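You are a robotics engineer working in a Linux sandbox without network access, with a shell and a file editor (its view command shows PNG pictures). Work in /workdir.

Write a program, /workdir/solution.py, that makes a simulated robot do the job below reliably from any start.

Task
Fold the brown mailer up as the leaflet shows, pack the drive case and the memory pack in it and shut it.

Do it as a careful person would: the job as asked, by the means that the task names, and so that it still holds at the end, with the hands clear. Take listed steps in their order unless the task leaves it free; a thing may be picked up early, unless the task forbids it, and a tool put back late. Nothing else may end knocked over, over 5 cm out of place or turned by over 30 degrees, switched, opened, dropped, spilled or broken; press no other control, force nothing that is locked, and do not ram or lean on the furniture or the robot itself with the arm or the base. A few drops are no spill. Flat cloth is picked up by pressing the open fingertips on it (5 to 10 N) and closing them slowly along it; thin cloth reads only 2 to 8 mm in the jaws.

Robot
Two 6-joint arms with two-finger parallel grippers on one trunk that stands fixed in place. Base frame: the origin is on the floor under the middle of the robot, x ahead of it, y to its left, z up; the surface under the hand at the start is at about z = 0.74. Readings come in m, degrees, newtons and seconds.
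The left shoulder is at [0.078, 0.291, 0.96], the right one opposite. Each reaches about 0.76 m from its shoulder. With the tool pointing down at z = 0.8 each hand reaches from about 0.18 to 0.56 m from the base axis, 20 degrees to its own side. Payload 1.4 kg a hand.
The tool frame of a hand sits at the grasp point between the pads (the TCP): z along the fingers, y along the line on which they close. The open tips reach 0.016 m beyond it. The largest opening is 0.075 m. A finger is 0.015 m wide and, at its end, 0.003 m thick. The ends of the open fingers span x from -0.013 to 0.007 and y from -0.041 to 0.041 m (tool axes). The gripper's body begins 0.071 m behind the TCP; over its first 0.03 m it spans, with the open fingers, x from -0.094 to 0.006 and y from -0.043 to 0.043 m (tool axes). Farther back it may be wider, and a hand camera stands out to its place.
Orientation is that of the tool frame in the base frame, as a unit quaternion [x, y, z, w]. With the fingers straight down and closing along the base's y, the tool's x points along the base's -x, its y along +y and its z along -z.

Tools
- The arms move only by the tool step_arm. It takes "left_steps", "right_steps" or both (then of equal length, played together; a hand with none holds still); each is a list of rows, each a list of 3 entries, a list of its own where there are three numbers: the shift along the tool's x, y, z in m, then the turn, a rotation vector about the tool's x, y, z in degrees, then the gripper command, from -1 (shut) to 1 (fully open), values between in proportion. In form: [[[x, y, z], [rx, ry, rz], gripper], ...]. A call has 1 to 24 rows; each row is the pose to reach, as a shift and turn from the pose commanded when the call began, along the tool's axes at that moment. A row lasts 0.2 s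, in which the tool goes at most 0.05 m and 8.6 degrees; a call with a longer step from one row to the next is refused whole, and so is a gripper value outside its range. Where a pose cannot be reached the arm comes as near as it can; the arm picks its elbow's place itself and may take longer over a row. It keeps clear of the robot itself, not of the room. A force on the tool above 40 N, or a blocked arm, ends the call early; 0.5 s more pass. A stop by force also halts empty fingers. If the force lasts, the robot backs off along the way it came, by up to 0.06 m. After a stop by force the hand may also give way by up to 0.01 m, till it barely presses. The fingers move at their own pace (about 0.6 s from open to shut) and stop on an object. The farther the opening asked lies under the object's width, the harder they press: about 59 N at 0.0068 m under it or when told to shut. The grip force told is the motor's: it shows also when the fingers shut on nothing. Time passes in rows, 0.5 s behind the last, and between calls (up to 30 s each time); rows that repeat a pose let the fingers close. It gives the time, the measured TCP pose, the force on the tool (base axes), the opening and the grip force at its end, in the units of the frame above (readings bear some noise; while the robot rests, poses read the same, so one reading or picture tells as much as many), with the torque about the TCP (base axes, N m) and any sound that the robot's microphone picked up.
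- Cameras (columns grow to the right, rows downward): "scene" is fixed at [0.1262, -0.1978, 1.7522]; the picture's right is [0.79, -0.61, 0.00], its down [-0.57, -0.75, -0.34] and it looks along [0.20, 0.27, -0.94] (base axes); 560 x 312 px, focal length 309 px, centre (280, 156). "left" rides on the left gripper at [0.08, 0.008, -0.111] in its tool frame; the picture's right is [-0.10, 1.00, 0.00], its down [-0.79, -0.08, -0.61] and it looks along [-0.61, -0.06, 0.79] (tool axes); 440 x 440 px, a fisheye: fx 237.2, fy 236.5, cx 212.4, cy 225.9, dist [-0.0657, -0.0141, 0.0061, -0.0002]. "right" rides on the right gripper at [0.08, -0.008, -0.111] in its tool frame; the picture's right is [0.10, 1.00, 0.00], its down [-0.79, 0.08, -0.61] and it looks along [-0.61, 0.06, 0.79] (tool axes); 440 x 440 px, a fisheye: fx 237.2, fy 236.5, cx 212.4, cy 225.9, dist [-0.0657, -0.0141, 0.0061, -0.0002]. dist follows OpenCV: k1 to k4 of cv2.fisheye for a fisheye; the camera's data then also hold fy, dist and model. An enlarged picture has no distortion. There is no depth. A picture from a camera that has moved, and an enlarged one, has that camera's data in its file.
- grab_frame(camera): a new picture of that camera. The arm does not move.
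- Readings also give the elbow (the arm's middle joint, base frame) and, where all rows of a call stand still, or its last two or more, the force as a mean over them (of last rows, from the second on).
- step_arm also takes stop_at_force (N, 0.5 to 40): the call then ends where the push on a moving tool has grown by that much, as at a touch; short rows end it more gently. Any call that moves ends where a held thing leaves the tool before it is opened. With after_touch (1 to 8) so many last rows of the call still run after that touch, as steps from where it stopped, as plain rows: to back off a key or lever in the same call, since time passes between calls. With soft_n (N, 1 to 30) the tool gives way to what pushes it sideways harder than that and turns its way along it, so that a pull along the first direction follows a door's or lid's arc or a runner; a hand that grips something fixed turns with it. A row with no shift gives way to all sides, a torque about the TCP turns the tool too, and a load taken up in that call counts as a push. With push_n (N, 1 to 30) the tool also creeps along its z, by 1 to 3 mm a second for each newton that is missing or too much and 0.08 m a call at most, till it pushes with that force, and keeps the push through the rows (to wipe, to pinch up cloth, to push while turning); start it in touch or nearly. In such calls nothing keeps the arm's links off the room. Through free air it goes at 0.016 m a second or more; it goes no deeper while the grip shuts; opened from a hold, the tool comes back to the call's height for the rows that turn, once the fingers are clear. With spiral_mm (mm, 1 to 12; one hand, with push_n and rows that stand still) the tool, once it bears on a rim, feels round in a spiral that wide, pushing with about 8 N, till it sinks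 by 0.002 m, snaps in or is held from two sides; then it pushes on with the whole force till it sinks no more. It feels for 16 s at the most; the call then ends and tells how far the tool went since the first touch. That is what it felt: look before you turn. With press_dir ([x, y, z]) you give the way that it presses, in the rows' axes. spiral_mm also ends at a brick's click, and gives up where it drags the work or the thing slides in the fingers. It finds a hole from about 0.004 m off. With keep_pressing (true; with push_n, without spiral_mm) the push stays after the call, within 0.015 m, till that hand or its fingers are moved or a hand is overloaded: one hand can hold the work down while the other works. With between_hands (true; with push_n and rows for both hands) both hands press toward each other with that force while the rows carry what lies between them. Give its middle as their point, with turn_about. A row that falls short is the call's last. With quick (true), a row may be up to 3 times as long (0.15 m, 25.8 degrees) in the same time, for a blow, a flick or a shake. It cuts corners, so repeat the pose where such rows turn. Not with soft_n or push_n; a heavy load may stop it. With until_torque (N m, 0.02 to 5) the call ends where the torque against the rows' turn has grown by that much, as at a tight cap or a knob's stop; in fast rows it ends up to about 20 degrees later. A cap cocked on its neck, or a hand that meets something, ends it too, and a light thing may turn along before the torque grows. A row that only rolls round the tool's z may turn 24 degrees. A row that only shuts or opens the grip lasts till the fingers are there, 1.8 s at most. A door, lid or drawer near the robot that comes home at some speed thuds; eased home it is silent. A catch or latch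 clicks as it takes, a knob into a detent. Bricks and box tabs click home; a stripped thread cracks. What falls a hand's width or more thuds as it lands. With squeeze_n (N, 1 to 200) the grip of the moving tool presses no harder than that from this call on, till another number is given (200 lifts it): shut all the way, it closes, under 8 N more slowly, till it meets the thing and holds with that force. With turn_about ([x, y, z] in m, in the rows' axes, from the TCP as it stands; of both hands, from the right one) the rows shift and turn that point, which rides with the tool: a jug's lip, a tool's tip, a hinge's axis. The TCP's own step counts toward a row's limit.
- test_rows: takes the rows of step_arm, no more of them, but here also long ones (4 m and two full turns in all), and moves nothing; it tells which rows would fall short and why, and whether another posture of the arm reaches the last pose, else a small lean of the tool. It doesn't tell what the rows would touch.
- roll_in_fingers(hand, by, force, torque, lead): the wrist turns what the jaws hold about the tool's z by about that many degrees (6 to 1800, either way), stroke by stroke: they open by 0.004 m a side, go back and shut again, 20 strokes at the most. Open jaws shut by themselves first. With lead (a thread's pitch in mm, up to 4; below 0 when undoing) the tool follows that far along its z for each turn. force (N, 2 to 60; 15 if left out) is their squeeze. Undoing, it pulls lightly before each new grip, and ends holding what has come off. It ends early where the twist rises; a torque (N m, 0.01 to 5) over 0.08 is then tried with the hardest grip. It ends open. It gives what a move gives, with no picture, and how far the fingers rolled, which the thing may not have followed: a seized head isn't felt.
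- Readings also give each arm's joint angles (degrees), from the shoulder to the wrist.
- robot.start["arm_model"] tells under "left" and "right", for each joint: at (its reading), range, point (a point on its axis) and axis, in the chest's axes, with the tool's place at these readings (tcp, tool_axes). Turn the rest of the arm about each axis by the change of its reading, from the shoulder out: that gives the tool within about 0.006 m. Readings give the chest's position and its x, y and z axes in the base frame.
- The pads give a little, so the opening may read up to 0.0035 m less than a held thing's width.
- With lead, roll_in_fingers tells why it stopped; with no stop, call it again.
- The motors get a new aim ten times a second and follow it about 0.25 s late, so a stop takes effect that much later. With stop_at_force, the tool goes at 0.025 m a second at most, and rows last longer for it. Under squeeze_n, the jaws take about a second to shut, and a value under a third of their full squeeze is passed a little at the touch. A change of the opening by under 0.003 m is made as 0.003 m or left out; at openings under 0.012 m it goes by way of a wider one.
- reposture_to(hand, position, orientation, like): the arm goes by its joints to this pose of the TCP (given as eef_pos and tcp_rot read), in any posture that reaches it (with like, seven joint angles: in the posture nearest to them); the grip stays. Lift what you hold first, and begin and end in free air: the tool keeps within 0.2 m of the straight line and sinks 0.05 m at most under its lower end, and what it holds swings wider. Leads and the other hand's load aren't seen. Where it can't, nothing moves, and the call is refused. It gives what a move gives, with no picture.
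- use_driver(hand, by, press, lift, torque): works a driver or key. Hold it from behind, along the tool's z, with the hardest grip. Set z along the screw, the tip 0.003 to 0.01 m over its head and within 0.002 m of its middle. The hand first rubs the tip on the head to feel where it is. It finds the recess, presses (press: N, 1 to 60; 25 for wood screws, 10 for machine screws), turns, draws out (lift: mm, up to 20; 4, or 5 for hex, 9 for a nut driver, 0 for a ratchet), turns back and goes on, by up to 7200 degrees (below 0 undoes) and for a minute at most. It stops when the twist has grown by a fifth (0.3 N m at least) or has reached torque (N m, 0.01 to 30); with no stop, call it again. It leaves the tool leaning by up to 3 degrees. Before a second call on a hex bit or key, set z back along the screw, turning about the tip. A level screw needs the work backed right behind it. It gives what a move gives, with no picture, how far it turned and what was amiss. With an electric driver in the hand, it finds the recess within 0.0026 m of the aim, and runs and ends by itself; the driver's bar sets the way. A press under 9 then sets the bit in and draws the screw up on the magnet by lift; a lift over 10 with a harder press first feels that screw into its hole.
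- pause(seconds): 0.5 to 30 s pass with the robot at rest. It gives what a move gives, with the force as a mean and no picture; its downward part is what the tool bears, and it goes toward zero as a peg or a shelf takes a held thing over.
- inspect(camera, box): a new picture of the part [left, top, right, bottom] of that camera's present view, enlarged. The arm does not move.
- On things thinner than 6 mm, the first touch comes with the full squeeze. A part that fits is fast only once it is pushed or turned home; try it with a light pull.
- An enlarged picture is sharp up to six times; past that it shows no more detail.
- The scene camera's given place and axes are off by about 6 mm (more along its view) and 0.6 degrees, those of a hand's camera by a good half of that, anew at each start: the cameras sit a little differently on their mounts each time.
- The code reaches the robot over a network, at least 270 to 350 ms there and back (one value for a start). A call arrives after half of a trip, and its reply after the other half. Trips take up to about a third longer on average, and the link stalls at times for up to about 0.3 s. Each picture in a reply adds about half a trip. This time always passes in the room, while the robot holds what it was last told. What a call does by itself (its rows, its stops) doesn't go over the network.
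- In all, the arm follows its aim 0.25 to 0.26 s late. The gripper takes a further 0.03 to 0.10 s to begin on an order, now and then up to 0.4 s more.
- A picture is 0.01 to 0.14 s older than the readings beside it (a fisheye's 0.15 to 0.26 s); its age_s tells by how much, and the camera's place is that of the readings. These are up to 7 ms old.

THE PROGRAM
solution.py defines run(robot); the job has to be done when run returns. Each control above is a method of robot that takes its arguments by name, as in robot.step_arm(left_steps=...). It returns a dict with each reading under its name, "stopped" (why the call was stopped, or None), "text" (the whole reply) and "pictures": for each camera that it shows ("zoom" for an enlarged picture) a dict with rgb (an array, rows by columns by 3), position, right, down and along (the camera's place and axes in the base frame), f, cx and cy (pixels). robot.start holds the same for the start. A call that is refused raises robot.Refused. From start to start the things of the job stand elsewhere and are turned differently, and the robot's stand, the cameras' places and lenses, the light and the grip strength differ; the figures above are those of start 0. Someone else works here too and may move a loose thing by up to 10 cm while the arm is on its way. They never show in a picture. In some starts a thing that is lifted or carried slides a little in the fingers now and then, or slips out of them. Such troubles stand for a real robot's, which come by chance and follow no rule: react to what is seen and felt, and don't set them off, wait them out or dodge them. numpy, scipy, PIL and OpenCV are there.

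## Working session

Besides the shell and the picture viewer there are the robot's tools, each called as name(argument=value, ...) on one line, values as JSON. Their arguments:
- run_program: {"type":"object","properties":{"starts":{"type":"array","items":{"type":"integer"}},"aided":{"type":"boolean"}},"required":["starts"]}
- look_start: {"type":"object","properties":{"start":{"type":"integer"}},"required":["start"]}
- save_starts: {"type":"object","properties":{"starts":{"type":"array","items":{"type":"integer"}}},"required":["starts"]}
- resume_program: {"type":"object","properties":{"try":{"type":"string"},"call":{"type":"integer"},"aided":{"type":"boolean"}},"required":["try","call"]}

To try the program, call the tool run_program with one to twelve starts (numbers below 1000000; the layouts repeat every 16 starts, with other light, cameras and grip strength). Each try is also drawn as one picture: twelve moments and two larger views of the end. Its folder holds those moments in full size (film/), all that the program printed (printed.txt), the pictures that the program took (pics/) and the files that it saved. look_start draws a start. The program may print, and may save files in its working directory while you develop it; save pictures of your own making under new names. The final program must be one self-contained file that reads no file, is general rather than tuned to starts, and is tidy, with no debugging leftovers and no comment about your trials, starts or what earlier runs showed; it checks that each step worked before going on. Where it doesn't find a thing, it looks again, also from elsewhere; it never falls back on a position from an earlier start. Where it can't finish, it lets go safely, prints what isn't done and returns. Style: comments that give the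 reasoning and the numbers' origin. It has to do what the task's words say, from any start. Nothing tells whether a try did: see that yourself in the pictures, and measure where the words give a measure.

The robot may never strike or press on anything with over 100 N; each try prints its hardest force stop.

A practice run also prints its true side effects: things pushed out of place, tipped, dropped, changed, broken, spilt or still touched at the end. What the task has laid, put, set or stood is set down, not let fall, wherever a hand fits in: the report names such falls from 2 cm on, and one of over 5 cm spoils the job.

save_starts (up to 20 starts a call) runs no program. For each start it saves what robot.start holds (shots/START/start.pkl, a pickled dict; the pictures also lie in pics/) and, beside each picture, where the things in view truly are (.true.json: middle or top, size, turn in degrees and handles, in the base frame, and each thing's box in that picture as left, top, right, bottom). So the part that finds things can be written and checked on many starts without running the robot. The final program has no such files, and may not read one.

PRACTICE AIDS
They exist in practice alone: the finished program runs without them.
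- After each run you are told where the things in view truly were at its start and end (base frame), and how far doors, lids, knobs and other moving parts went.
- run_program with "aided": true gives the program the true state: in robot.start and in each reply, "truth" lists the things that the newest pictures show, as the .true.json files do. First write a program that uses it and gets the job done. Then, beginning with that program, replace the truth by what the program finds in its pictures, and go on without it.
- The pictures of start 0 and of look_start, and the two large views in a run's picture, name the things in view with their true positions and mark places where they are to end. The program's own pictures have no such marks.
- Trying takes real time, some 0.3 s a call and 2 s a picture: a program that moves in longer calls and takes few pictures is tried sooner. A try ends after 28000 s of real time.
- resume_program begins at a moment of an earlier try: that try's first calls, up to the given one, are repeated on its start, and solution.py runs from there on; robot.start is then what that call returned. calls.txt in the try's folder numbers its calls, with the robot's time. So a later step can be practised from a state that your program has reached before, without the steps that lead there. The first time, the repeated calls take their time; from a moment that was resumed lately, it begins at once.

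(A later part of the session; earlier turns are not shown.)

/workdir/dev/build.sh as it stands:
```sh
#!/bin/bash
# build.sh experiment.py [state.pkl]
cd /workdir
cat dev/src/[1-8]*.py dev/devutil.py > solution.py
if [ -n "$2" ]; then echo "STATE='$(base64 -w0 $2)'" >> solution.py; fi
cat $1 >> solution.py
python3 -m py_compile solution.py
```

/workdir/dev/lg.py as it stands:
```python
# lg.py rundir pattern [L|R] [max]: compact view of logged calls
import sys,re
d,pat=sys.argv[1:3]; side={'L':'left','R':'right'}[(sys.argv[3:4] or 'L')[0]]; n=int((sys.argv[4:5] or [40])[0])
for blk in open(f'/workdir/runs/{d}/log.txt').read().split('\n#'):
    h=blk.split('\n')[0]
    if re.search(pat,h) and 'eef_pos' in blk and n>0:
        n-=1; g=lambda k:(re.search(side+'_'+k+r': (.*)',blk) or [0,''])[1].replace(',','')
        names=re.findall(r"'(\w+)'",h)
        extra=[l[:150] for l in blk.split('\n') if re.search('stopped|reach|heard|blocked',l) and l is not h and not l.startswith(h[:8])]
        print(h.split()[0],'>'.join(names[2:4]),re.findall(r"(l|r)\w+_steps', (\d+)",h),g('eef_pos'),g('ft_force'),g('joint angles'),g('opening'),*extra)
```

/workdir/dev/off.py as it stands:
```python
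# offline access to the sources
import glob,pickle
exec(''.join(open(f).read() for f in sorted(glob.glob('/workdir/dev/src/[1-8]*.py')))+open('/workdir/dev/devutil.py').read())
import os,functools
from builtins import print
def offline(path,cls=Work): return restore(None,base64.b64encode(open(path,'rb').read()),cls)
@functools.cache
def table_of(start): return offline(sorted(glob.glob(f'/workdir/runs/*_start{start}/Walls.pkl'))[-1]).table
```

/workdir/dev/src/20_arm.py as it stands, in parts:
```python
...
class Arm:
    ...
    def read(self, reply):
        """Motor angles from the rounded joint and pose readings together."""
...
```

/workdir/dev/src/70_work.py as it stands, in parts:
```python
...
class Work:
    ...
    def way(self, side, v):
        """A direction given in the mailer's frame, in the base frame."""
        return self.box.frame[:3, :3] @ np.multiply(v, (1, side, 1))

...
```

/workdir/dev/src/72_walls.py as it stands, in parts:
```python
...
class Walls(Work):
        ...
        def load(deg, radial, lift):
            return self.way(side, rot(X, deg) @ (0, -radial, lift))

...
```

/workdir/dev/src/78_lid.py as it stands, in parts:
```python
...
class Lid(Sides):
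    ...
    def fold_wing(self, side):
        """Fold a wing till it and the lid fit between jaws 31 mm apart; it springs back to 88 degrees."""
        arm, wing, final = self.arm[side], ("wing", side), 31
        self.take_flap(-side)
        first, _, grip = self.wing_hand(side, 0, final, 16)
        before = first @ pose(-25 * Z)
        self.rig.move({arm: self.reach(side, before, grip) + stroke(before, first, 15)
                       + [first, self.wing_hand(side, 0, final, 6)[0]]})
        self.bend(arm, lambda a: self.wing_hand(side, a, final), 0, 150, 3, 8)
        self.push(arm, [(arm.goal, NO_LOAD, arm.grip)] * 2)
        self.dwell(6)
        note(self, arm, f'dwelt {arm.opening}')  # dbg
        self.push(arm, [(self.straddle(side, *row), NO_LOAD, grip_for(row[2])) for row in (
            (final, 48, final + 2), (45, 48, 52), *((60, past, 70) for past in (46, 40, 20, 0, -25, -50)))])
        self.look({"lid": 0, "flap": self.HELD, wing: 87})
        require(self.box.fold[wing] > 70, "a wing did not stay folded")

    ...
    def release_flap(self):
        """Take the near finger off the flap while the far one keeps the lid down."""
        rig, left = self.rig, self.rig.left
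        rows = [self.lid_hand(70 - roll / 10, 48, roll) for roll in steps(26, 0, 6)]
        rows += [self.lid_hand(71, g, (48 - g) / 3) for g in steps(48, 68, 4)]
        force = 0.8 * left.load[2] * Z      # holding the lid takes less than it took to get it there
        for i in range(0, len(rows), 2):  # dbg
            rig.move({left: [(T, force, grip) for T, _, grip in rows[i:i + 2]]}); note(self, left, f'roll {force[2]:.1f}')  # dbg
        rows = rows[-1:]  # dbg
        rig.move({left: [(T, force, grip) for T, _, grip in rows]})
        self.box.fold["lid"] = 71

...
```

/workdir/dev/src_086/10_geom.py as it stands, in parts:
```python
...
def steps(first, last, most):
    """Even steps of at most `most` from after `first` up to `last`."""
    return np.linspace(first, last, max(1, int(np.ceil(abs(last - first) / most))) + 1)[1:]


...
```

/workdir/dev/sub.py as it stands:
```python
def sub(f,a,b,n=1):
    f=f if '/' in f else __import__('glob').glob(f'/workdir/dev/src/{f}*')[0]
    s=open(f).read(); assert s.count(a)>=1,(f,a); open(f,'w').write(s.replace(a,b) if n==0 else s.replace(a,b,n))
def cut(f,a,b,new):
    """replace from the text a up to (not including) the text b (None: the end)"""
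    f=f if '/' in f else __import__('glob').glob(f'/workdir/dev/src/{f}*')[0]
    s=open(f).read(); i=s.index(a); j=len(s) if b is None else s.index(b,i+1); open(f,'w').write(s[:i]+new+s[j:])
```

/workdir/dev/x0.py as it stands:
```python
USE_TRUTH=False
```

```bash
cd /workdir && for r in 093_start108 086_start105 095_start103; do sed -n '/--- fold_wingL/,/--- shut/p' runs/$r/out.txt | cut -c1-150; done; python3 dev/lg.py 093_start108 "fold_wing" L 16 | cut -c1-150 | tail -9
```

```text
--- fold_wingL t=795 call 413
   bent 150 153 F2.1 [ 39.8  31.8 103.5] [-1.  1. -0.] flap=48 wingL=148
   dwelt 31.0 [ 40.4  34.  104.3] [-0. -0.  2.] 
L34 Job.fold_wing+14 [417.5  -1.    1.1] err [-0.2 -0.6 -0.1] lid:-1(+2) flap:46(-2) wingL:85(+1) q 0.79 | wingL=84
--- fold_wingR t=821 call 428
L35 Job.hand_over+4 [416.9  -1.4   1. ] err [-0.9 -1.  -0.2] lid:-1(+1) flap:50(+2) q 0.86 | 
   bent 150 150 F1.9 [ 43.6 -34.7 104.1] [ 1. -2. -0.] lid=-4 wingR=149
   dwelt 30.200000000000003 [ 43.5 -35.6 105.2] [-0. -0.  2.] 
L36 Job.fold_wing+14 [417.3  -1.2   1.4] err [ 0.5  0.3 -0.1] lid:-3(+1) flap:49(+0) wingR:89(+1) q 0.87 | wingR=88
--- shut t=864 call 450
--- fold_wingL t=788 call 399
   bent 150 151 F2.1 [ 39.5  33.8 105.1] [-2.  2. -0.] wingL=147
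   dwelt 32.099999999999994 [ 39.5  35.  104.8] [-1.  1.  0.] 
L33 Job.fold_wing+14 [409.9  -4.2   9.7] err [ 1.4 -0.3  0.8] lid:-1(+2) flap:45(-1) wingL:87(+1) q 0.88 | wingL=85
--- fold_wingR t=814 call 414
L34 Job.hand_over+4 [409.2  -4.2   9.7] err [-0.1 -0.2  0.1] lid:-1(+3) flap:46(-1) q 0.9 | 
      way right 8 -inf [ -70 -150  220]
Trouble in folding the right wing: the right hand has no free way.
  TROUBLE at ['fold_wing', 'reach', 'free_way'] call 421
L35 Job.take_flap+3 [409.2  -5.5   9.9] err [ 0.5 -1.4  0.2] lid:-1 flap:51 q 0.89 | 
L36 Job.hand_over+4 [409.4  -5.2  10. ] err [-0.3 -0.3  0.2] lid:0(+3) flap:43(-3) q 0.88 | 
      way right 8 -1.8 [ -70 -150  220]
   bent 150 147 F2.2 [ 41.8 -37.4  99.6] [ 3. -3. -1.] flap=49 wingR=148
   dwelt 30.099999999999998 [ 40.2 -38.3  99.3] [ 2. -2. -1.] 
L37 Job.fold_wing+14 [408.1  -5.    9.7] err [ 0.5  0.2 -0.1] lid:-1(+3) flap:51(+2) wingR:88(+0) q 0.85 | wingR=87
--- shut t=890 call 450
--- fold_wingL t=650 call 14
   bent 150 153 F1.6 [ 37.6  31.8 105.1] [-1.  1.  1.] flap=47 wingL=148
   dwelt 31.099999999999998 [ 37.5  33.5 104. ] [-2.  0. -1.] 
L3 Job.fold_wing+14 [422.8   0.4   0.6] err [ 0.6 -1.   0.4] lid:1(+2) flap:50(+3) wingL:87(+1) q 0.79 | wingL=86
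--- fold_wingR t=676 call 29
L4 Job.hand_over+4 [422.1   0.2   0.4] err [-0.2 -1.4  0. ] lid:1(+2) flap:48(+2) q 0.81 | 
   bent 150 150 F1.9 [ 39.2 -35.  104. ] [-1. -2.  2.] lid=-2 feR=90 outerR=90 innerR=88 wingR=149
   dwelt 30.099999999999998 [ 39.8 -34.4 104.1] [-0.  0.  2.] 
L5 Job.fold_wing+14 [422.2   0.6   0.8] err [ 1.  -0.   0.3] lid:-1(+1) flap:51(+3) wingR:91(+3) q 0.85 | wingR=88
--- shut t=719 call 51
421 push>bend [('l', '2'), ('r', '2')] [0.4695 0.0539 0.8517] [-0.3 1.8 2.0] [12.2 41.6 0.0 111.7 -26.2 15.1 -37.6] 0.0343
422 push>bend [('l', '1'), ('r', '1')] [0.4702 0.0445 0.8524] [-0.7 0.9 -0.1] [13.6 41.8 0.0 112.1 -30.0 16.7 -34.6] 0.0307
423 push>fold_wing [('l', '2'), ('r', '2')] [0.4709 0.0461 0.8521] [-0.2 0.6 1.3] [13.4 41.7 0.0 112.1 -29.7 16.6 -35.3] 0.031
425 push>fold_wing [('l', '8'), ('r', '8')] [0.4588 0.1436 0.8511] [-2.8 -0.3 0.2] [3.9 35.2 0.0 102.0 32.5 26.8 -79.6] 0.0698
429 pinch_flap>take_flap [('l', '24')] [0.4685 0.0261 0.9345] [-2.8 0.8 -0.2] [31.6 13.7 0.0 124.9 -18.3 69.9 -66.9] 0.0022
430 pinch_flap>take_flap [('l', '5')] [0.4685 0.0261 0.9345] [-2.3 2.0 0.1] [31.6 13.7 0.0 124.9 -18.3 69.9 -66.9] 0.0022
431 let_go>hand_over [('r', '11')] [0.4686 0.0261 0.9346] [-0.7 2.0 0.8] [31.6 13.7 0.0 124.9 -18.3 69.9 -67.0] 0.0019
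435 press>hand_over [('l', '2')] [0.4668 0.0259 0.9319] [0.1 1.7 7.8] [31.8 13.8 0.0 125.0 -18.1 70.1 -66.7] 0.0019
436 fold_wing>succeeds [('r', '19')] [0.4669 0.0259 0.9319] [-1.0 2.1 7.5] [31.8 13.8 0.0 125.0 -18.1 70.2 -66.7] 0.0019
```

```bash
cd /workdir && export OMP_NUM_THREADS=1 && cat > /tmp/e.py <<'E'
exec(open('/workdir/dev/sub.py').read())
sub('78','fit between jaws 31 mm apart; it springs back to 88 degrees."""','''fit between jaws 29 mm apart; it springs back to 90 degrees.

        At 85 it would catch on the side's ridge, at 94 it would be in the flap's way.
        """''')
sub('78','("wing", side), 31','("wing", side), 29')
sub('78','(final, 48, final + 2), (45, 48, 52), *((60, past, 70) for past in (46, 40, 20, 0, -25, -50)))])','''(final, 48, final + 2), (40, 48, 46), (52, 48, 60), *((63, past, 75) for past in steps(56, -50, 10)))])''')
sub('78','"flap": self.HELD, wing: 87}','"flap": self.HELD, wing: 90}')
sub('78','force = 0.8 * left.load[2] * Z      # holding the lid takes less than it took to get it there','force = -5.2 * Z        # under 4 N the lid rises so far that the flap may come out again')
E
python3 /tmp/e.py; dev/build.sh dev/x0.py; python3 dev/dry.py 15 3;  CAL=runs/089_start112/crease.pkl python3 dev/dry.py 0
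```

```text
15 335 {'fold_wing/r/miss': -1}
3 370 dri->[404. 364. 170.] {'get_under_side/l/item': -1, 'fold_wing/r/miss': -1}
0 375 mem->[ 320. -284.  250.] {'fold_wing/r/miss': -2}
```

run_program(starts=[142,143,133,128,129,131,134,136,137,138,139,141], aided=true)

```text
start 142: the program ran to its end; ended at 965 s after 480 calls; force stops 0; side effects: none; picture: runs/097_start142/film.png
truly, at the start (base frame, m): brown mailer middle [0.34, -0.059, 0.741], turned -136.0 degrees; drive case middle [0.331, 0.363, 0.748], turned 44.0 degrees; brown mailer inside top [0.343, -0.061, 0.743], turned -136.0 degrees; memory pack middle [0.355, -0.35, 0.748], turned 66.0 degrees; brown mailer right back ear middle [0.316, -0.197, 0.741], turned to 0.0 degrees (shut 90.0, open 0.0); brown mailer left front ear middle [0.365, 0.08, 0.741], turned to -0.0 degrees (shut 90.0, open 0.0); brown mailer right lid wing middle [0.381, -0.252, 0.741], turned to 0.0 degrees (shut 90.0, open 0.0); brown mailer back wall middle [0.399, -0.12, 0.741], turned to -0.0 degrees (shut 90.0, open 0.0); brown mailer right outer wall middle [0.251, -0.145, 0.741], turned to -0.0 degrees (shut 90.0, open 0.0); brown mailer front wall middle [0.282, 0.002, 0.741], turned to 0.0 degrees (shut 90.0, open 0.0); brown mailer right wall top middle [0.227, -0.168, 0.741], turned to 0.0 degrees (shut 90.0, open 0.0); brown mailer lid middle [0.456, -0.179, 0.741], turned to -0.0 degrees (shut 90.0, open 0.0); brown mailer right inner wall middle [0.203, -0.191, 0.741], turned to 0.0 degrees (shut 90.0, open 0.0); brown mailer left outer wall middle [0.43, 0.027, 0.741], turned to -0.0 degrees (shut 90.0, open 0.0); brown mailer left wall top middle [0.454, 0.051, 0.741],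 turned to 0.0 degrees (shut 90.0, open 0.0); brown mailer left inner wall middle [0.478, 0.074, 0.741], turned to 0.0 degrees (shut 90.0, open 0.0)
truly, at the end (base frame, m): brown mailer right wall top middle [0.43, -0.093, 0.802], turned to 92.3 degrees (shut 90.0, open 0.0); brown mailer right outer wall middle [0.43, -0.096, 0.772], turned to 89.6 degrees (shut 90.0, open 0.0); brown mailer right inner wall middle [0.429, -0.089, 0.772], turned to 87.0 degrees (shut 90.0, open 0.0); brown mailer left wall top middle [0.426, 0.088, 0.802], turned to 93.3 degrees (shut 90.0, open 0.0); brown mailer left outer wall middle [0.426, 0.091, 0.772], turned to 89.6 degrees (shut 90.0, open 0.0); brown mailer left inner wall middle [0.427, 0.084, 0.772], turned to 86.0 degrees (shut 90.0, open 0.0); brown mailer left lid wing middle [0.428, 0.08, 0.778], turned to 89.3 degrees (shut 90.0, open 0.0); brown mailer lid middle [0.428, -0.003, 0.8], turned to 91.2 degrees (shut 90.0, open 0.0); brown mailer back wall middle [0.481, -0.002, 0.772], turned to 91.2 degrees (shut 90.0, open 0.0); brown mailer front wall middle [0.374, -0.004, 0.772], turned to 89.2 degrees (shut 90.0, open 0.0); mailer leaflet middle [0.727, -0.068, 0.873], turned -92.0 degrees
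truly, parts that move: brown mailer right back ear turns from 90 (shut) to 0 (open) degrees: 0 at the start, -24.5 to 139.2 on the way, 89.5 at the end; brown mailer left front ear turns from 90 (shut) to 0 (open) degrees: -0 at the start, -25 to 140.7 on the way, 89.5 at the end; brown mailer right lid wing turns from 90 (shut) to 0 (open) degrees: 0 at the start, 0 to 151 on the way, 88.9 at the end; brown mailer back wall turns from 90 (shut) to 0 (open) degrees: -0 at the start, -0.1 to 146.6 on the way, 91.2 at the end; brown mailer right outer wall turns from 90 (shut) to 0 (open) degrees: -0 at the start, -0.2 to 90.4 on the way, 89.6 at the end; brown mailer front wall turns from 90 (shut) to 0 (open) degrees: 0 at the start, 0 to 145.3 on the way, 89.2 at the end; brown mailer right wall top turns from 90 (shut) to 0 (open) degrees: 0 at the start, 0 to 99.8 on the way, 92.3 at the end; brown mailer lid turns from 90 (shut) to 0 (open) degrees: -0 at the start, -0 to 91.3 on the way, 91.2 at the end
The mailer is folded, packed and shut.

start 143: the program ran to its end; ended at 952 s after 479 calls; force stops 0; side effects: none; picture: runs/097_start143/film.png
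truly, at the start (base frame, m): brown mailer middle [0.358, -0.137, 0.741], turned -48.0 degrees; drive case middle [0.315, 0.313, 0.748], turned -173.0 degrees; brown mailer inside top [0.361, -0.135, 0.743], turned -48.0 degrees; memory pack middle [0.293, -0.359, 0.748], turned 133.0 degrees; brown mailer right front ear middle [0.372, -0.277, 0.741], turned to -0.0 degrees (shut 90.0, open 0.0); brown mailer front wall middle [0.295, -0.193, 0.741], turned to 0.0 degrees (shut 90.0, open 0.0); brown mailer right outer wall middle [0.44, -0.23, 0.741], turned to -0.0 degrees (shut 90.0, open 0.0); brown mailer right wall top middle [0.463, -0.255, 0.741], turned to 0.0 degrees (shut 90.0, open 0.0); brown mailer right inner wall middle [0.485, -0.28, 0.741], turned to 0.0 degrees (shut 90.0, open 0.0); brown mailer right back ear middle [0.495, -0.167, 0.741], turned to 0.0 degrees (shut 90.0, open 0.0); brown mailer back wall middle [0.421, -0.081, 0.741], turned to -0.0 degrees (shut 90.0, open 0.0); brown mailer left front ear middle [0.22, -0.108, 0.741], turned to -0.0 degrees (shut 90.0, open 0.0); brown mailer left outer wall middle [0.275, -0.045, 0.741], turned to -0.0 degrees (shut 90.0, open 0.0); brown mailer left wall top middle [0.252, -0.02, 0.741], turned to 0.0 degrees (shut 90.0, open 0.0); brown mailer left back ear middle [0.344, 0.003, 0.741], turned to 0.0 degrees (shut 90.0, open 0.0); brown mailer right lid wing middle [0.552, -0.103, 0.741], turned to 0.0 degrees (shut 90.0, open 0.0)
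truly, at the end (base frame, m): brown mailer right wall top middle [0.423, -0.088, 0.803], turned to 87.7 degrees (shut 90.0, open 0.0); brown mailer right outer wall middle [0.423, -0.091, 0.772], turned to 89.5 degrees (shut 90.0, open 0.0); brown mailer right inner wall middle [0.423, -0.084, 0.773], turned to 91.6 degrees (shut 90.0, open 0.0); brown mailer left wall top middle [0.419, 0.092, 0.802], turned to 92.8 degrees (shut 90.0, open 0.0); brown mailer left outer wall middle [0.419, 0.096, 0.772], turned to 89.6 degrees (shut 90.0, open 0.0); brown mailer left inner wall middle [0.419, 0.088, 0.772], turned to 86.5 degrees (shut 90.0, open 0.0); brown mailer left lid wing middle [0.42, 0.084, 0.778], turned to 90.5 degrees (shut 90.0, open 0.0); brown mailer lid middle [0.421, 0.002, 0.8], turned to 91.2 degrees (shut 90.0, open 0.0); brown mailer back wall middle [0.474, 0.003, 0.772], turned to 91.2 degrees (shut 90.0, open 0.0); brown mailer tuck flap middle [0.37, 0.001, 0.771], turned to 88.4 degrees (shut 90.0, open 0.0); brown mailer front wall middle [0.367, 0.001, 0.772], turned to 89.2 degrees (shut 90.0, open 0.0); mailer leaflet middle [0.715, -0.113, 0.873], turned -100.0 degrees
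truly, parts that move: brown mailer right front ear turns from 90 (shut) to 0 (open) degrees: -0 at the start, -26 to 138.2 on the way, 89.5 at the end; brown mailer front wall turns from 90 (shut) to 0 (open) degrees: 0 at the start, 0 to 145.7 on the way, 89.2 at the end; brown mailer right outer wall turns from 90 (shut) to 0 (open) degrees: -0 at the start, -0 to 90.4 on the way, 89.5 at the end; brown mailer right wall top turns from 90 (shut) to 0 (open) degrees: 0 at the start, 0 to 99.9 on the way, 87.7 at the end; brown mailer right inner wall turns from 90 (shut) to 0 (open) degrees: 0 at the start, -0.1 to 111 on the way, 91.6 at the end; brown mailer right back ear turns from 90 (shut) to 0 (open) degrees: 0 at the start, -24.5 to 139.2 on the way, 89.5 at the end; brown mailer back wall turns from 90 (shut) to 0 (open) degrees: -0 at the start, -0.1 to 146.6 on the way, 91.2 at the end; brown mailer left front ear turns from 90 (shut) to 0 (open) degrees: -0 at the start, -26 to 141.6 on the way, 89.5 at the end
The mailer is folded, packed and shut.

start 133: the program ran to its end; ended at 911 s after 457 calls; force stops 0; side effects: none; picture: runs/097_start133/film.png
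truly, at the start (base frame, m): brown mailer middle [0.444, -0.136, 0.741], turned -117.0 degrees; drive case middle [0.498, 0.332, 0.748], turned -114.0 degrees; brown mailer inside top [0.448, -0.137, 0.743], turned -117.0 degrees; memory pack middle [0.502, -0.405, 0.748], turned 39.0 degrees; brown mailer right inner wall middle [0.356, -0.305, 0.741], turned to 0.0 degrees (shut 90.0, open 0.0); brown mailer right wall top middle [0.371, -0.276, 0.741], turned to 0.0 degrees (shut 90.0, open 0.0); brown mailer right outer wall middle [0.387, -0.246, 0.741], turned to -0.0 degrees (shut 90.0, open 0.0); brown mailer right front ear middle [0.318, -0.198, 0.741], turned to -0.0 degrees (shut 90.0, open 0.0); brown mailer right back ear middle [0.465, -0.275, 0.741], turned to 0.0 degrees (shut 90.0, open 0.0); brown mailer right lid wing middle [0.545, -0.306, 0.741], turned to 0.0 degrees (shut 90.0, open 0.0)
truly, at the end (base frame, m): brown mailer right wall top middle [0.431, -0.09, 0.803], turned to 89.0 degrees (shut 90.0, open 0.0); brown mailer right outer wall middle [0.431, -0.093, 0.772], turned to 89.6 degrees (shut 90.0, open 0.0); brown mailer right lid wing middle [0.432, -0.082, 0.778], turned to 88.7 degrees (shut 90.0, open 0.0); brown mailer left wall top middle [0.427, 0.091, 0.802], turned to 93.6 degrees (shut 90.0, open 0.0); brown mailer left outer wall middle [0.427, 0.094, 0.772], turned to 89.6 degrees (shut 90.0, open 0.0); brown mailer left inner wall middle [0.427, 0.087, 0.772], turned to 85.7 degrees (shut 90.0, open 0.0); brown mailer left lid wing middle [0.428, 0.083, 0.778], turned to 89.6 degrees (shut 90.0, open 0.0); brown mailer lid middle [0.429, 0.001, 0.8], turned to 91.2 degrees (shut 90.0, open 0.0); brown mailer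 back wall middle [0.482, 0.002, 0.772], turned to 91.2 degrees (shut 90.0, open 0.0); brown mailer tuck flap middle [0.378, -0.001, 0.771], turned to 88.3 degrees (shut 90.0, open 0.0); brown mailer front wall middle [0.375, -0.001, 0.772], turned to 89.2 degrees (shut 90.0, open 0.0); mailer leaflet middle [0.874, -0.073, 0.873], turned -87.0 degrees
truly, parts that move: brown mailer right inner wall turns from 90 (shut) to 0 (open) degrees: 0 at the start, 0 to 106.5 on the way, 90.7 at the end; brown mailer right wall top turns from 90 (shut) to 0 (open) degrees: 0 at the start, 0 to 99.7 on the way, 89 at the end; brown mailer right outer wall turns from 90 (shut) to 0 (open) degrees: -0 at the start, -0 to 90.4 on the way, 89.6 at the end; brown mailer right front ear turns from 90 (shut) to 0 (open) degrees: -0 at the start, -25.7 to 140.4 on the way, 89.5 at the end; brown mailer right back ear turns from 90 (shut) to 0 (open) degrees: 0 at the start, -21.7 to 147.2 on the way, 89.5 at the end; brown mailer right lid wing turns from 90 (shut) to 0 (open) degrees: 0 at the start, 0 to 151 on the way, 88.7 at the end; brown mailer front wall turns from 90 (shut) to 0 (open) degrees: 0 at the start, 0 to 145.8 on the way, 89.2 at the end; brown mailer back wall turns from 90 (shut) to 0 (open) degrees: -0 at the start, -0.1 to 145.6 on the way, 91.2 at the end
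The mailer is folded, packed and shut.

start 128: the program ran to its end; ended at 941 s after 457 calls; force stops 0; side effects: none; picture: runs/097_start128/film.png
truly, at the start (base frame, m): brown mailer middle [0.354, 0.054, 0.741], turned -101.0 degrees; drive case middle [0.408, 0.379, 0.748], turned 37.0 degrees; brown mailer inside top [0.358, 0.053, 0.743], turned -101.0 degrees; memory pack middle [0.419, -0.237, 0.748], turned 175.0 degrees; brown mailer left inner wall middle [0.391, 0.241, 0.741], turned to 0.0 degrees (shut 90.0, open 0.0); brown mailer left wall top middle [0.385, 0.209, 0.741], turned to 0.0 degrees (shut 90.0, open 0.0); brown mailer left outer wall middle [0.378, 0.175, 0.741], turned to -0.0 degrees (shut 90.0, open 0.0); brown mailer left front ear middle [0.295, 0.182, 0.741], turned to -0.0 degrees (shut 90.0, open 0.0); brown mailer left back ear middle [0.458, 0.149, 0.741], turned to 0.0 degrees (shut 90.0, open 0.0); brown mailer left lid wing middle [0.539, 0.123, 0.741], turned to 0.0 degrees (shut 90.0, open 0.0); brown mailer front wall middle [0.271, 0.07, 0.741], turned to 0.0 degrees (shut 90.0, open 0.0); brown mailer back wall middle [0.437, 0.037, 0.741], turned to -0.0 degrees (shut 90.0, open 0.0); brown mailer lid middle [0.518, 0.021, 0.741], turned to -0.0 degrees (shut 90.0, open 0.0); brown mailer right inner wall middle [0.317, -0.134, 0.741], turned to 0.0 degrees (shut 90.0, open 0.0); brown mailer right wall top middle [0.323, -0.101, 0.741], turned to 0.0 degrees (shut 90.0, open 0.0); brown mailer right front ear middle [0.25, -0.041, 0.741], turned to -0.0 degrees (shut 90.0, open 0.0)
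truly, at the end (base frame, m): brown mailer middle [0.426, 0.002, 0.741], turned -90.0 degrees; brown mailer right wall top middle [0.426, -0.089, 0.802], turned to 91.3 degrees (shut 90.0, open 0.0); brown mailer right outer wall middle [0.426, -0.092, 0.772], turned to 89.5 degrees (shut 90.0, open 0.0); brown mailer right lid wing middle [0.427, -0.081, 0.778], turned to 89.0 degrees (shut 90.0, open 0.0); brown mailer right inner wall middle [0.426, -0.085, 0.772], turned to 88.0 degrees (shut 90.0, open 0.0); brown mailer left wall top middle [0.425, 0.092, 0.803], turned to 87.7 degrees (shut 90.0, open 0.0); brown mailer left outer wall middle [0.425, 0.095, 0.772], turned to 89.5 degrees (shut 90.0, open 0.0); brown mailer left inner wall middle [0.425, 0.088, 0.773], turned to 91.6 degrees (shut 90.0, open 0.0); brown mailer left lid wing middle [0.426, 0.083, 0.778], turned to 90.5 degrees (shut 90.0, open 0.0); brown mailer lid middle [0.426, 0.002, 0.8], turned to 91.3 degrees (shut 90.0, open 0.0); brown mailer back wall middle [0.479, 0.002, 0.772], turned to 91.2 degrees (shut 90.0, open 0.0); brown mailer tuck flap middle [0.374, 0.001, 0.771], turned to 88.3 degrees (shut 90.0, open 0.0); brown mailer front wall middle [0.371, 0.001, 0.772], turned to 89.2 degrees (shut 90.0, open 0.0); mailer leaflet middle [0.766, 0.118, 0.873], turned -82.0 degrees; yellow plug middle [0.614, -0.593, 0.745], turned -86.0 degrees
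truly, parts that move: brown mailer left inner wall turns from 90 (shut) to 0 (open) degrees: 0 at the start, 0 to 109.7 on the way, 91.6 at the end; brown mailer left wall top turns from 90 (shut) to 0 (open) degrees: 0 at the start, 0 to 98.2 on the way, 87.7 at the end; brown mailer left outer wall turns from 90 (shut) to 0 (open) degrees: -0 at the start, -0.1 to 90.4 on the way, 89.5 at the end; brown mailer left front ear turns from 90 (shut) to 0 (open) degrees: -0 at the start, -25.8 to 141 on the way, 89.5 at the end; brown mailer left back ear turns from 90 (shut) to 0 (open) degrees: 0 at the start, -24.7 to 142.7 on the way, 89.5 at the end; brown mailer left lid wing turns from 90 (shut) to 0 (open) degrees: 0 at the start, 0 to 152.3 on the way, 90.5 at the end; brown mailer front wall turns from 90 (shut) to 0 (open) degrees: 0 at the start, 0 to 145.7 on the way, 89.2 at the end; brown mailer back wall turns from 90 (shut) to 0 (open) degrees: -0 at the start, -0.1 to 146.7 on the way, 91.2 at the end
The mailer is folded, packed and shut.

start 129: the program ran to its end; ended at 92 s after 51 calls; force stops 0; side effects: none; picture: runs/097_start129/film.png
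truly, at the start (base frame, m): brown mailer middle [0.447, -0.158, 0.741], turned -55.0 degrees; drive case middle [0.471, 0.293, 0.748], turned -29.0 degrees; brown mailer inside top [0.45, -0.156, 0.743], turned -55.0 degrees; memory pack middle [0.501, -0.435, 0.748], turned -10.0 degrees; brown mailer right front ear middle [0.444, -0.299, 0.741], turned to -0.0 degrees (shut 90.0, open 0.0); brown mailer front wall middle [0.378, -0.207, 0.741], turned to 0.0 degrees (shut 90.0, open 0.0)
truly, at the end (base frame, m): brown mailer middle [0.447, -0.158, 0.741], turned -55.0 degrees; drive case middle [0.471, 0.293, 0.748], turned -29.0 degrees; brown mailer inside top [0.45, -0.156, 0.743], turned -55.0 degrees; memory pack middle [0.501, -0.435, 0.748], turned -10.0 degrees; brown mailer right front ear middle [0.444, -0.299, 0.741], turned to -0.0 degrees (shut 90.0, open 0.0); brown mailer front wall middle [0.378, -0.207, 0.741], turned to 0.0 degrees (shut 90.0, open 0.0); brown mailer right outer wall middle [0.518, -0.26, 0.741], turned to -0.0 degrees (shut 90.0, open 0.0); brown mailer right wall top middle [0.538, -0.287, 0.741], turned to 0.0 degrees (shut 90.0, open 0.0); brown mailer right inner wall middle [0.557, -0.314, 0.741], turned to 0.0 degrees (shut 90.0, open 0.0); brown mailer left front ear middle [0.313, -0.113, 0.741], turned to -0.0 degrees (shut 90.0, open 0.0); brown mailer right back ear middle [0.58, -0.203, 0.741], turned to 0.0 degrees (shut 90.0, open 0.0)
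truly, parts that move: brown mailer right front ear turns from 90 (shut) to 0 (open) degrees: -0 at the start, -0 to -0 on the way, -0 at the end; brown mailer front wall turns from 90 (shut) to 0 (open) degrees: 0 at the start, 0 to 0 on the way, 0 at the end; brown mailer right outer wall turns from 90 (shut) to 0 (open) degrees: -0 at the start, -0 to -0 on the way, -0 at the end; brown mailer right wall top turns from 90 (shut) to 0 (open) degrees: 0 at the start, 0 to 0 on the way, 0 at the end; brown mailer right inner wall turns from 90 (shut) to 0 (open) degrees: 0 at the start, 0 to 0 on the way, 0 at the end; brown mailer left front ear turns from 90 (shut) to 0 (open) degrees: -0 at the start, -0 to -0 on the way, -0 at the end; brown mailer right back ear turns from 90 (shut) to 0 (open) degrees: 0 at the start, 0 to 0 on the way, 0 at the end; brown mailer left inner wall turns from 90 (shut) to 0 (open) degrees: 0 at the start, 0 to 0 on the way, 0 at the end
Calibrating again: the hand's camera did not find the flat mailer.
Calibrating again: the hand's camera did not find the flat mailer.
Calibrating again: the hand's camera did not find the flat mailer.
Nothing is done: the arms could not be calibrated on the flat mailer.

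start 131: the program ran to its end; ended at 932 s after 468 calls; force stops 0; side effects: none; picture: runs/097_start131/film.png
truly, at the start (base frame, m): brown mailer middle [0.383, -0.011, 0.741], turned -83.0 degrees; drive case middle [0.408, 0.301, 0.748], turned -161.0 degrees; brown mailer inside top [0.387, -0.011, 0.743], turned -83.0 degrees; memory pack middle [0.384, -0.375, 0.748], turned -52.0 degrees; brown mailer left wall top middle [0.363, 0.145, 0.741], turned to 0.0 degrees (shut 90.0, open 0.0); brown mailer left inner wall middle [0.358, 0.178, 0.741], turned to 0.0 degrees (shut 90.0, open 0.0); brown mailer left front ear middle [0.286, 0.091, 0.741], turned to -0.0 degrees (shut 90.0, open 0.0); brown mailer left outer wall middle [0.367, 0.112, 0.741], turned to -0.0 degrees (shut 90.0, open 0.0); brown mailer left back ear middle [0.451, 0.112, 0.741], turned to 0.0 degrees (shut 90.0, open 0.0); brown mailer front wall middle [0.3, -0.022, 0.741], turned to 0.0 degrees (shut 90.0, open 0.0); brown mailer back wall middle [0.467, 0.0, 0.741], turned to -0.0 degrees (shut 90.0, open 0.0); brown mailer left lid wing middle [0.536, 0.114, 0.741], turned to 0.0 degrees (shut 90.0, open 0.0); brown mailer right inner wall middle [0.408, -0.201, 0.741], turned to 0.0 degrees (shut 90.0, open 0.0); brown mailer lid middle [0.549, 0.011, 0.741], turned to -0.0 degrees (shut 90.0, open 0.0); brown mailer right front ear middle [0.316, -0.135, 0.741], turned to -0.0 degrees (shut 90.0, open 0.0); brown mailer right outer wall middle [0.4, -0.134, 0.741], turned to -0.0 degrees (shut 90.0, open 0.0)
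truly, at the end (base frame, m): brown mailer right wall top middle [0.438, -0.09, 0.802], turned to 91.7 degrees (shut 90.0, open 0.0); brown mailer right outer wall middle [0.438, -0.094, 0.772], turned to 89.5 degrees (shut 90.0, open 0.0); brown mailer right lid wing middle [0.438, -0.082, 0.778], turned to 89.4 degrees (shut 90.0, open 0.0); brown mailer right inner wall middle [0.438, -0.087, 0.772], turned to 87.6 degrees (shut 90.0, open 0.0); brown mailer left wall top middle [0.437, 0.09, 0.802], turned to 92.2 degrees (shut 90.0, open 0.0); brown mailer left outer wall middle [0.437, 0.093, 0.772], turned to 89.6 degrees (shut 90.0, open 0.0); brown mailer left inner wall middle [0.437, 0.086, 0.772], turned to 87.2 degrees (shut 90.0, open 0.0); brown mailer left lid wing middle [0.438, 0.082, 0.778], turned to 89.3 degrees (shut 90.0, open 0.0); brown mailer lid middle [0.438, 0.0, 0.8], turned to 91.3 degrees (shut 90.0, open 0.0); brown mailer back wall middle [0.491, 0.0, 0.772], turned to 91.2 degrees (shut 90.0, open 0.0); brown mailer tuck flap middle [0.386, 0.0, 0.771], turned to 88.3 degrees (shut 90.0, open 0.0); brown mailer front wall middle [0.383, 0.0, 0.772], turned to 89.3 degrees (shut 90.0, open 0.0); mailer leaflet middle [0.761, -0.103, 0.873], turned -91.0 degrees
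truly, parts that move: brown mailer left wall top turns from 90 (shut) to 0 (open) degrees: 0 at the start, 0 to 98.2 on the way, 92.2 at the end; brown mailer left inner wall turns from 90 (shut) to 0 (open) degrees: 0 at the start, 0 to 111.8 on the way, 87.2 at the end; brown mailer left front ear turns from 90 (shut) to 0 (open) degrees: -0 at the start, -25.5 to 141.2 on the way, 89.5 at the end; brown mailer left outer wall turns from 90 (shut) to 0 (open) degrees: -0 at the start, -0.1 to 90.4 on the way, 89.6 at the end; brown mailer left back ear turns from 90 (shut) to 0 (open) degrees: 0 at the start, -25.7 to 141.4 on the way, 89.5 at the end; brown mailer front wall turns from 90 (shut) to 0 (open) degrees: 0 at the start, 0 to 145.5 on the way, 89.3 at the end; brown mailer back wall turns from 90 (shut) to 0 (open) degrees: -0 at the start, -0.1 to 147 on the way, 91.2 at the end; brown mailer left lid wing turns from 90 (shut) to 0 (open) degrees: 0 at the start, 0 to 150.4 on the way, 89.3 at the end
The mailer is folded, packed and shut.

start 134: the program ran to its end; ended at 929 s after 459 calls; force stops 0; side effects: none; picture: runs/097_start134/film.png
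truly, at the start (base frame, m): brown mailer middle [0.401, -0.096, 0.741], turned -101.0 degrees; drive case middle [0.413, 0.238, 0.748], turned 92.0 degrees; brown mailer inside top [0.405, -0.097, 0.743], turned -101.0 degrees; memory pack middle [0.429, -0.375, 0.748], turned -172.0 degrees; brown mailer left front ear middle [0.34, 0.031, 0.741], turned to -0.0 degrees (shut 90.0, open 0.0); brown mailer front wall middle [0.318, -0.081, 0.741], turned to 0.0 degrees (shut 90.0, open 0.0); brown mailer left outer wall middle [0.424, 0.026, 0.741], turned to -0.0 degrees (shut 90.0, open 0.0); brown mailer left wall top middle [0.43, 0.059, 0.741], turned to 0.0 degrees (shut 90.0, open 0.0); brown mailer left inner wall middle [0.436, 0.092, 0.741], turned to 0.0 degrees (shut 90.0, open 0.0); brown mailer left back ear middle [0.504, 0.0, 0.741], turned to 0.0 degrees (shut 90.0, open 0.0); brown mailer right front ear middle [0.298, -0.193, 0.741], turned to -0.0 degrees (shut 90.0, open 0.0); brown mailer back wall middle [0.484, -0.112, 0.741], turned to -0.0 degrees (shut 90.0, open 0.0); brown mailer right inner wall middle [0.366, -0.284, 0.741], turned to 0.0 degrees (shut 90.0, open 0.0); brown mailer right outer wall middle [0.378, -0.218, 0.741], turned to -0.0 degrees (shut 90.0, open 0.0); brown mailer right wall top middle [0.372, -0.251, 0.741], turned to 0.0 degrees (shut 90.0, open 0.0); brown mailer left lid wing middle [0.585, -0.025, 0.741], turned to 0.0 degrees (shut 90.0, open 0.0)
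truly, at the end (base frame, m): brown mailer right wall top middle [0.435, -0.091, 0.802], turned to 91.4 degrees (shut 90.0, open 0.0); brown mailer right outer wall middle [0.435, -0.094, 0.772], turned to 89.5 degrees (shut 90.0, open 0.0); brown mailer right lid wing middle [0.435, -0.083, 0.778], turned to 89.4 degrees (shut 90.0, open 0.0); brown mailer right inner wall middle [0.435, -0.087, 0.772], turned to 87.9 degrees (shut 90.0, open 0.0); brown mailer left wall top middle [0.433, 0.09, 0.802], turned to 91.1 degrees (shut 90.0, open 0.0); brown mailer left outer wall middle [0.433, 0.093, 0.772], turned to 89.5 degrees (shut 90.0, open 0.0); brown mailer left inner wall middle [0.433, 0.086, 0.772], turned to 88.2 degrees (shut 90.0, open 0.0); brown mailer left lid wing middle [0.434, 0.082, 0.778], turned to 89.6 degrees (shut 90.0, open 0.0); brown mailer lid middle [0.434, 0.0, 0.8], turned to 91.3 degrees (shut 90.0, open 0.0); brown mailer back wall middle [0.487, 0.0, 0.772], turned to 91.2 degrees (shut 90.0, open 0.0); brown mailer tuck flap middle [0.382, -0.001, 0.771], turned to 88.3 degrees (shut 90.0, open 0.0); brown mailer front wall middle [0.379, -0.001, 0.772], turned to 89.2 degrees (shut 90.0, open 0.0); mailer leaflet middle [0.797, -0.062, 0.873], turned -91.0 degrees
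truly, parts that move: brown mailer left front ear turns from 90 (shut) to 0 (open) degrees: -0 at the start, -26.7 to 143.4 on the way, 89.5 at the end; brown mailer front wall turns from 90 (shut) to 0 (open) degrees: 0 at the start, 0 to 146 on the way, 89.2 at the end; brown mailer left outer wall turns from 90 (shut) to 0 (open) degrees: -0 at the start, -0.1 to 90.4 on the way, 89.5 at the end; brown mailer left wall top turns from 90 (shut) to 0 (open) degrees: 0 at the start, 0 to 98 on the way, 91.1 at the end; brown mailer left inner wall turns from 90 (shut) to 0 (open) degrees: 0 at the start, 0 to 105.4 on the way, 88.2 at the end; brown mailer left back ear turns from 90 (shut) to 0 (open) degrees: 0 at the start, -23.4 to 142.8 on the way, 89.5 at the end; brown mailer right front ear turns from 90 (shut) to 0 (open) degrees: -0 at the start, -26.7 to 141.3 on the way, 89.5 at the end; brown mailer back wall turns from 90 (shut) to 0 (open) degrees: -0 at the start, -0.1 to 146.2 on the way, 91.2 at the end
The mailer is folded, packed and shut.

start 136: the program ran to its end; ended at 1003 s after 503 calls; force stops 0; side effects: none; picture: runs/097_start136/film.png
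truly, at the start (base frame, m): brown mailer middle [0.458, -0.07, 0.741], turned -81.0 degrees; drive case middle [0.533, 0.308, 0.748], turned 57.0 degrees; brown mailer inside top [0.462, -0.069, 0.743], turned -81.0 degrees; memory pack middle [0.542, -0.396, 0.748], turned 146.0 degrees; brown mailer left front ear middle [0.358, 0.029, 0.741], turned to -0.0 degrees (shut 90.0, open 0.0); brown mailer left inner wall middle [0.427, 0.119, 0.741], turned to 0.0 degrees (shut 90.0, open 0.0); brown mailer left wall top middle [0.433, 0.086, 0.741], turned to 0.0 degrees (shut 90.0, open 0.0); brown mailer left outer wall middle [0.438, 0.052, 0.741], turned to -0.0 degrees (shut 90.0, open 0.0); brown mailer front wall middle [0.375, -0.083, 0.741], turned to 0.0 degrees (shut 90.0, open 0.0); brown mailer right front ear middle [0.394, -0.196, 0.741], turned to -0.0 degrees (shut 90.0, open 0.0); brown mailer left back ear middle [0.522, 0.056, 0.741], turned to 0.0 degrees (shut 90.0, open 0.0); brown mailer right outer wall middle [0.478, -0.192, 0.741], turned to -0.0 degrees (shut 90.0, open 0.0); brown mailer right wall top middle [0.484, -0.226, 0.741], turned to 0.0 degrees (shut 90.0, open 0.0); brown mailer right inner wall middle [0.489, -0.258, 0.741], turned to 0.0 degrees (shut 90.0, open 0.0); brown mailer back wall middle [0.542, -0.056, 0.741], turned to -0.0 degrees (shut 90.0, open 0.0); brown mailer left lid wing middle [0.607, 0.06, 0.741], turned to 0.0 degrees (shut 90.0, open 0.0)
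truly, at the end (base frame, m): brown mailer middle [0.414, 0.01, 0.741], turned -82.0 degrees; brown mailer right wall top middle [0.427, -0.079, 0.802], turned to 92.9 degrees (shut 90.0, open 0.0); brown mailer right outer wall middle [0.428, -0.082, 0.772], turned to 89.6 degrees (shut 90.0, open 0.0); brown mailer right lid wing middle [0.427, -0.071, 0.778], turned to 89.0 degrees (shut 90.0, open 0.0); brown mailer right inner wall middle [0.427, -0.075, 0.772], turned to 86.4 degrees (shut 90.0, open 0.0); brown mailer left wall top middle [0.402, 0.1, 0.802], turned to 90.6 degrees (shut 90.0, open 0.0); brown mailer left outer wall middle [0.401, 0.103, 0.772], turned to 89.5 degrees (shut 90.0, open 0.0); brown mailer left inner wall middle [0.402, 0.096, 0.772], turned to 88.8 degrees (shut 90.0, open 0.0); brown mailer left lid wing middle [0.404, 0.092, 0.778], turned to 90.1 degrees (shut 90.0, open 0.0); brown mailer lid middle [0.415, 0.011, 0.8], turned to 91.4 degrees (shut 90.0, open 0.0); brown mailer back wall middle [0.467, 0.018, 0.772], turned to 91.1 degrees (shut 90.0, open 0.0); brown mailer tuck flap middle [0.363, 0.003, 0.771], turned to 88.2 degrees (shut 90.0, open 0.0); brown mailer front wall middle [0.361, 0.003, 0.772], turned to 89.3 degrees (shut 90.0, open 0.0); mailer leaflet middle [0.9, -0.077, 0.873], turned -94.0 degrees
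truly, parts that move: brown mailer left front ear turns from 90 (shut) to 0 (open) degrees: -0 at the start, -25.9 to 141.5 on the way, 89.5 at the end; brown mailer left inner wall turns from 90 (shut) to 0 (open) degrees: 0 at the start, 0 to 109.2 on the way, 88.8 at the end; brown mailer left wall top turns from 90 (shut) to 0 (open) degrees: 0 at the start, 0 to 98.4 on the way, 90.6 at the end; brown mailer left outer wall turns from 90 (shut) to 0 (open) degrees: -0 at the start, -0.1 to 90.4 on the way, 89.5 at the end; brown mailer front wall turns from 90 (shut) to 0 (open) degrees: 0 at the start, 0 to 145.7 on the way, 89.3 at the end; brown mailer right front ear turns from 90 (shut) to 0 (open) degrees: -0 at the start, -25.9 to 140.6 on the way, 89.5 at the end; brown mailer left back ear turns from 90 (shut) to 0 (open) degrees: 0 at the start, -22.7 to 141.9 on the way, 89.5 at the end; brown mailer right outer wall turns from 90 (shut) to 0 (open) degrees: -0 at the start, -0 to 90.5 on the way, 89.6 at the end
Trouble in shutting the lid: the flap did not go in.
The mailer is folded, packed and shut.

start 137: the program ran to its end; ended at 1011 s after 510 calls; force stops 0; side effects: none; picture: runs/097_start137/film.png
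truly, at the start (base frame, m): brown mailer middle [0.341, -0.098, 0.741], turned -129.0 degrees; drive case middle [0.426, 0.233, 0.748], turned 14.0 degrees; brown mailer inside top [0.344, -0.101, 0.743], turned -129.0 degrees; memory pack middle [0.328, -0.467, 0.748], turned -17.0 degrees; brown mailer right back ear middle [0.333, -0.239, 0.741], turned to 0.0 degrees (shut 90.0, open 0.0); brown mailer right lid wing middle [0.405, -0.286, 0.741], turned to 0.0 degrees (shut 90.0, open 0.0); brown mailer back wall middle [0.406, -0.152, 0.741], turned to -0.0 degrees (shut 90.0, open 0.0); brown mailer right outer wall middle [0.262, -0.194, 0.741], turned to -0.0 degrees (shut 90.0, open 0.0); brown mailer lid middle [0.47, -0.204, 0.741], turned to -0.0 degrees (shut 90.0, open 0.0); brown mailer right wall top middle [0.241, -0.221, 0.741], turned to 0.0 degrees (shut 90.0, open 0.0); brown mailer right inner wall middle [0.22, -0.246, 0.741], turned to 0.0 degrees (shut 90.0, open 0.0); brown mailer tuck flap middle [0.532, -0.255, 0.741], turned to -0.0 degrees (shut 90.0, open 0.0); brown mailer right front ear middle [0.204, -0.134, 0.741], turned to -0.0 degrees (shut 90.0, open 0.0); brown mailer left lid wing middle [0.537, -0.124, 0.741], turned to 0.0 degrees (shut 90.0, open 0.0); brown mailer left back ear middle [0.477, -0.063, 0.741], turned to 0.0 degrees (shut 90.0, open 0.0); brown mailer front wall middle [0.276, -0.045, 0.741], turned to 0.0 degrees (shut 90.0, open 0.0)
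truly, at the end (base frame, m): brown mailer right wall top middle [0.432, -0.09, 0.803], turned to 90.2 degrees (shut 90.0, open 0.0); brown mailer right outer wall middle [0.432, -0.093, 0.772], turned to 89.5 degrees (shut 90.0, open 0.0); brown mailer right lid wing middle [0.433, -0.082, 0.778], turned to 89.0 degrees (shut 90.0, open 0.0); brown mailer right inner wall middle [0.432, -0.086, 0.773], turned to 89.1 degrees (shut 90.0, open 0.0); brown mailer left wall top middle [0.426, 0.09, 0.803], turned to 85.9 degrees (shut 90.0, open 0.0); brown mailer left outer wall middle [0.426, 0.094, 0.772], turned to 89.6 degrees (shut 90.0, open 0.0); brown mailer left inner wall middle [0.426, 0.087, 0.773], turned to 93.4 degrees (shut 90.0, open 0.0); brown mailer left lid wing middle [0.427, 0.082, 0.778], turned to 89.8 degrees (shut 90.0, open 0.0); brown mailer lid middle [0.429, 0.0, 0.8], turned to 91.3 degrees (shut 90.0, open 0.0); brown mailer back wall middle [0.482, 0.002, 0.772], turned to 91.2 degrees (shut 90.0, open 0.0); mailer leaflet middle [0.723, -0.141, 0.873], turned -98.0 degrees; brown mailer tuck flap middle [0.378, -0.001, 0.771], turned to 88.3 degrees (shut 90.0, open 0.0); brown mailer front wall middle [0.375, -0.001, 0.772], turned to 89.2 degrees (shut 90.0, open 0.0)
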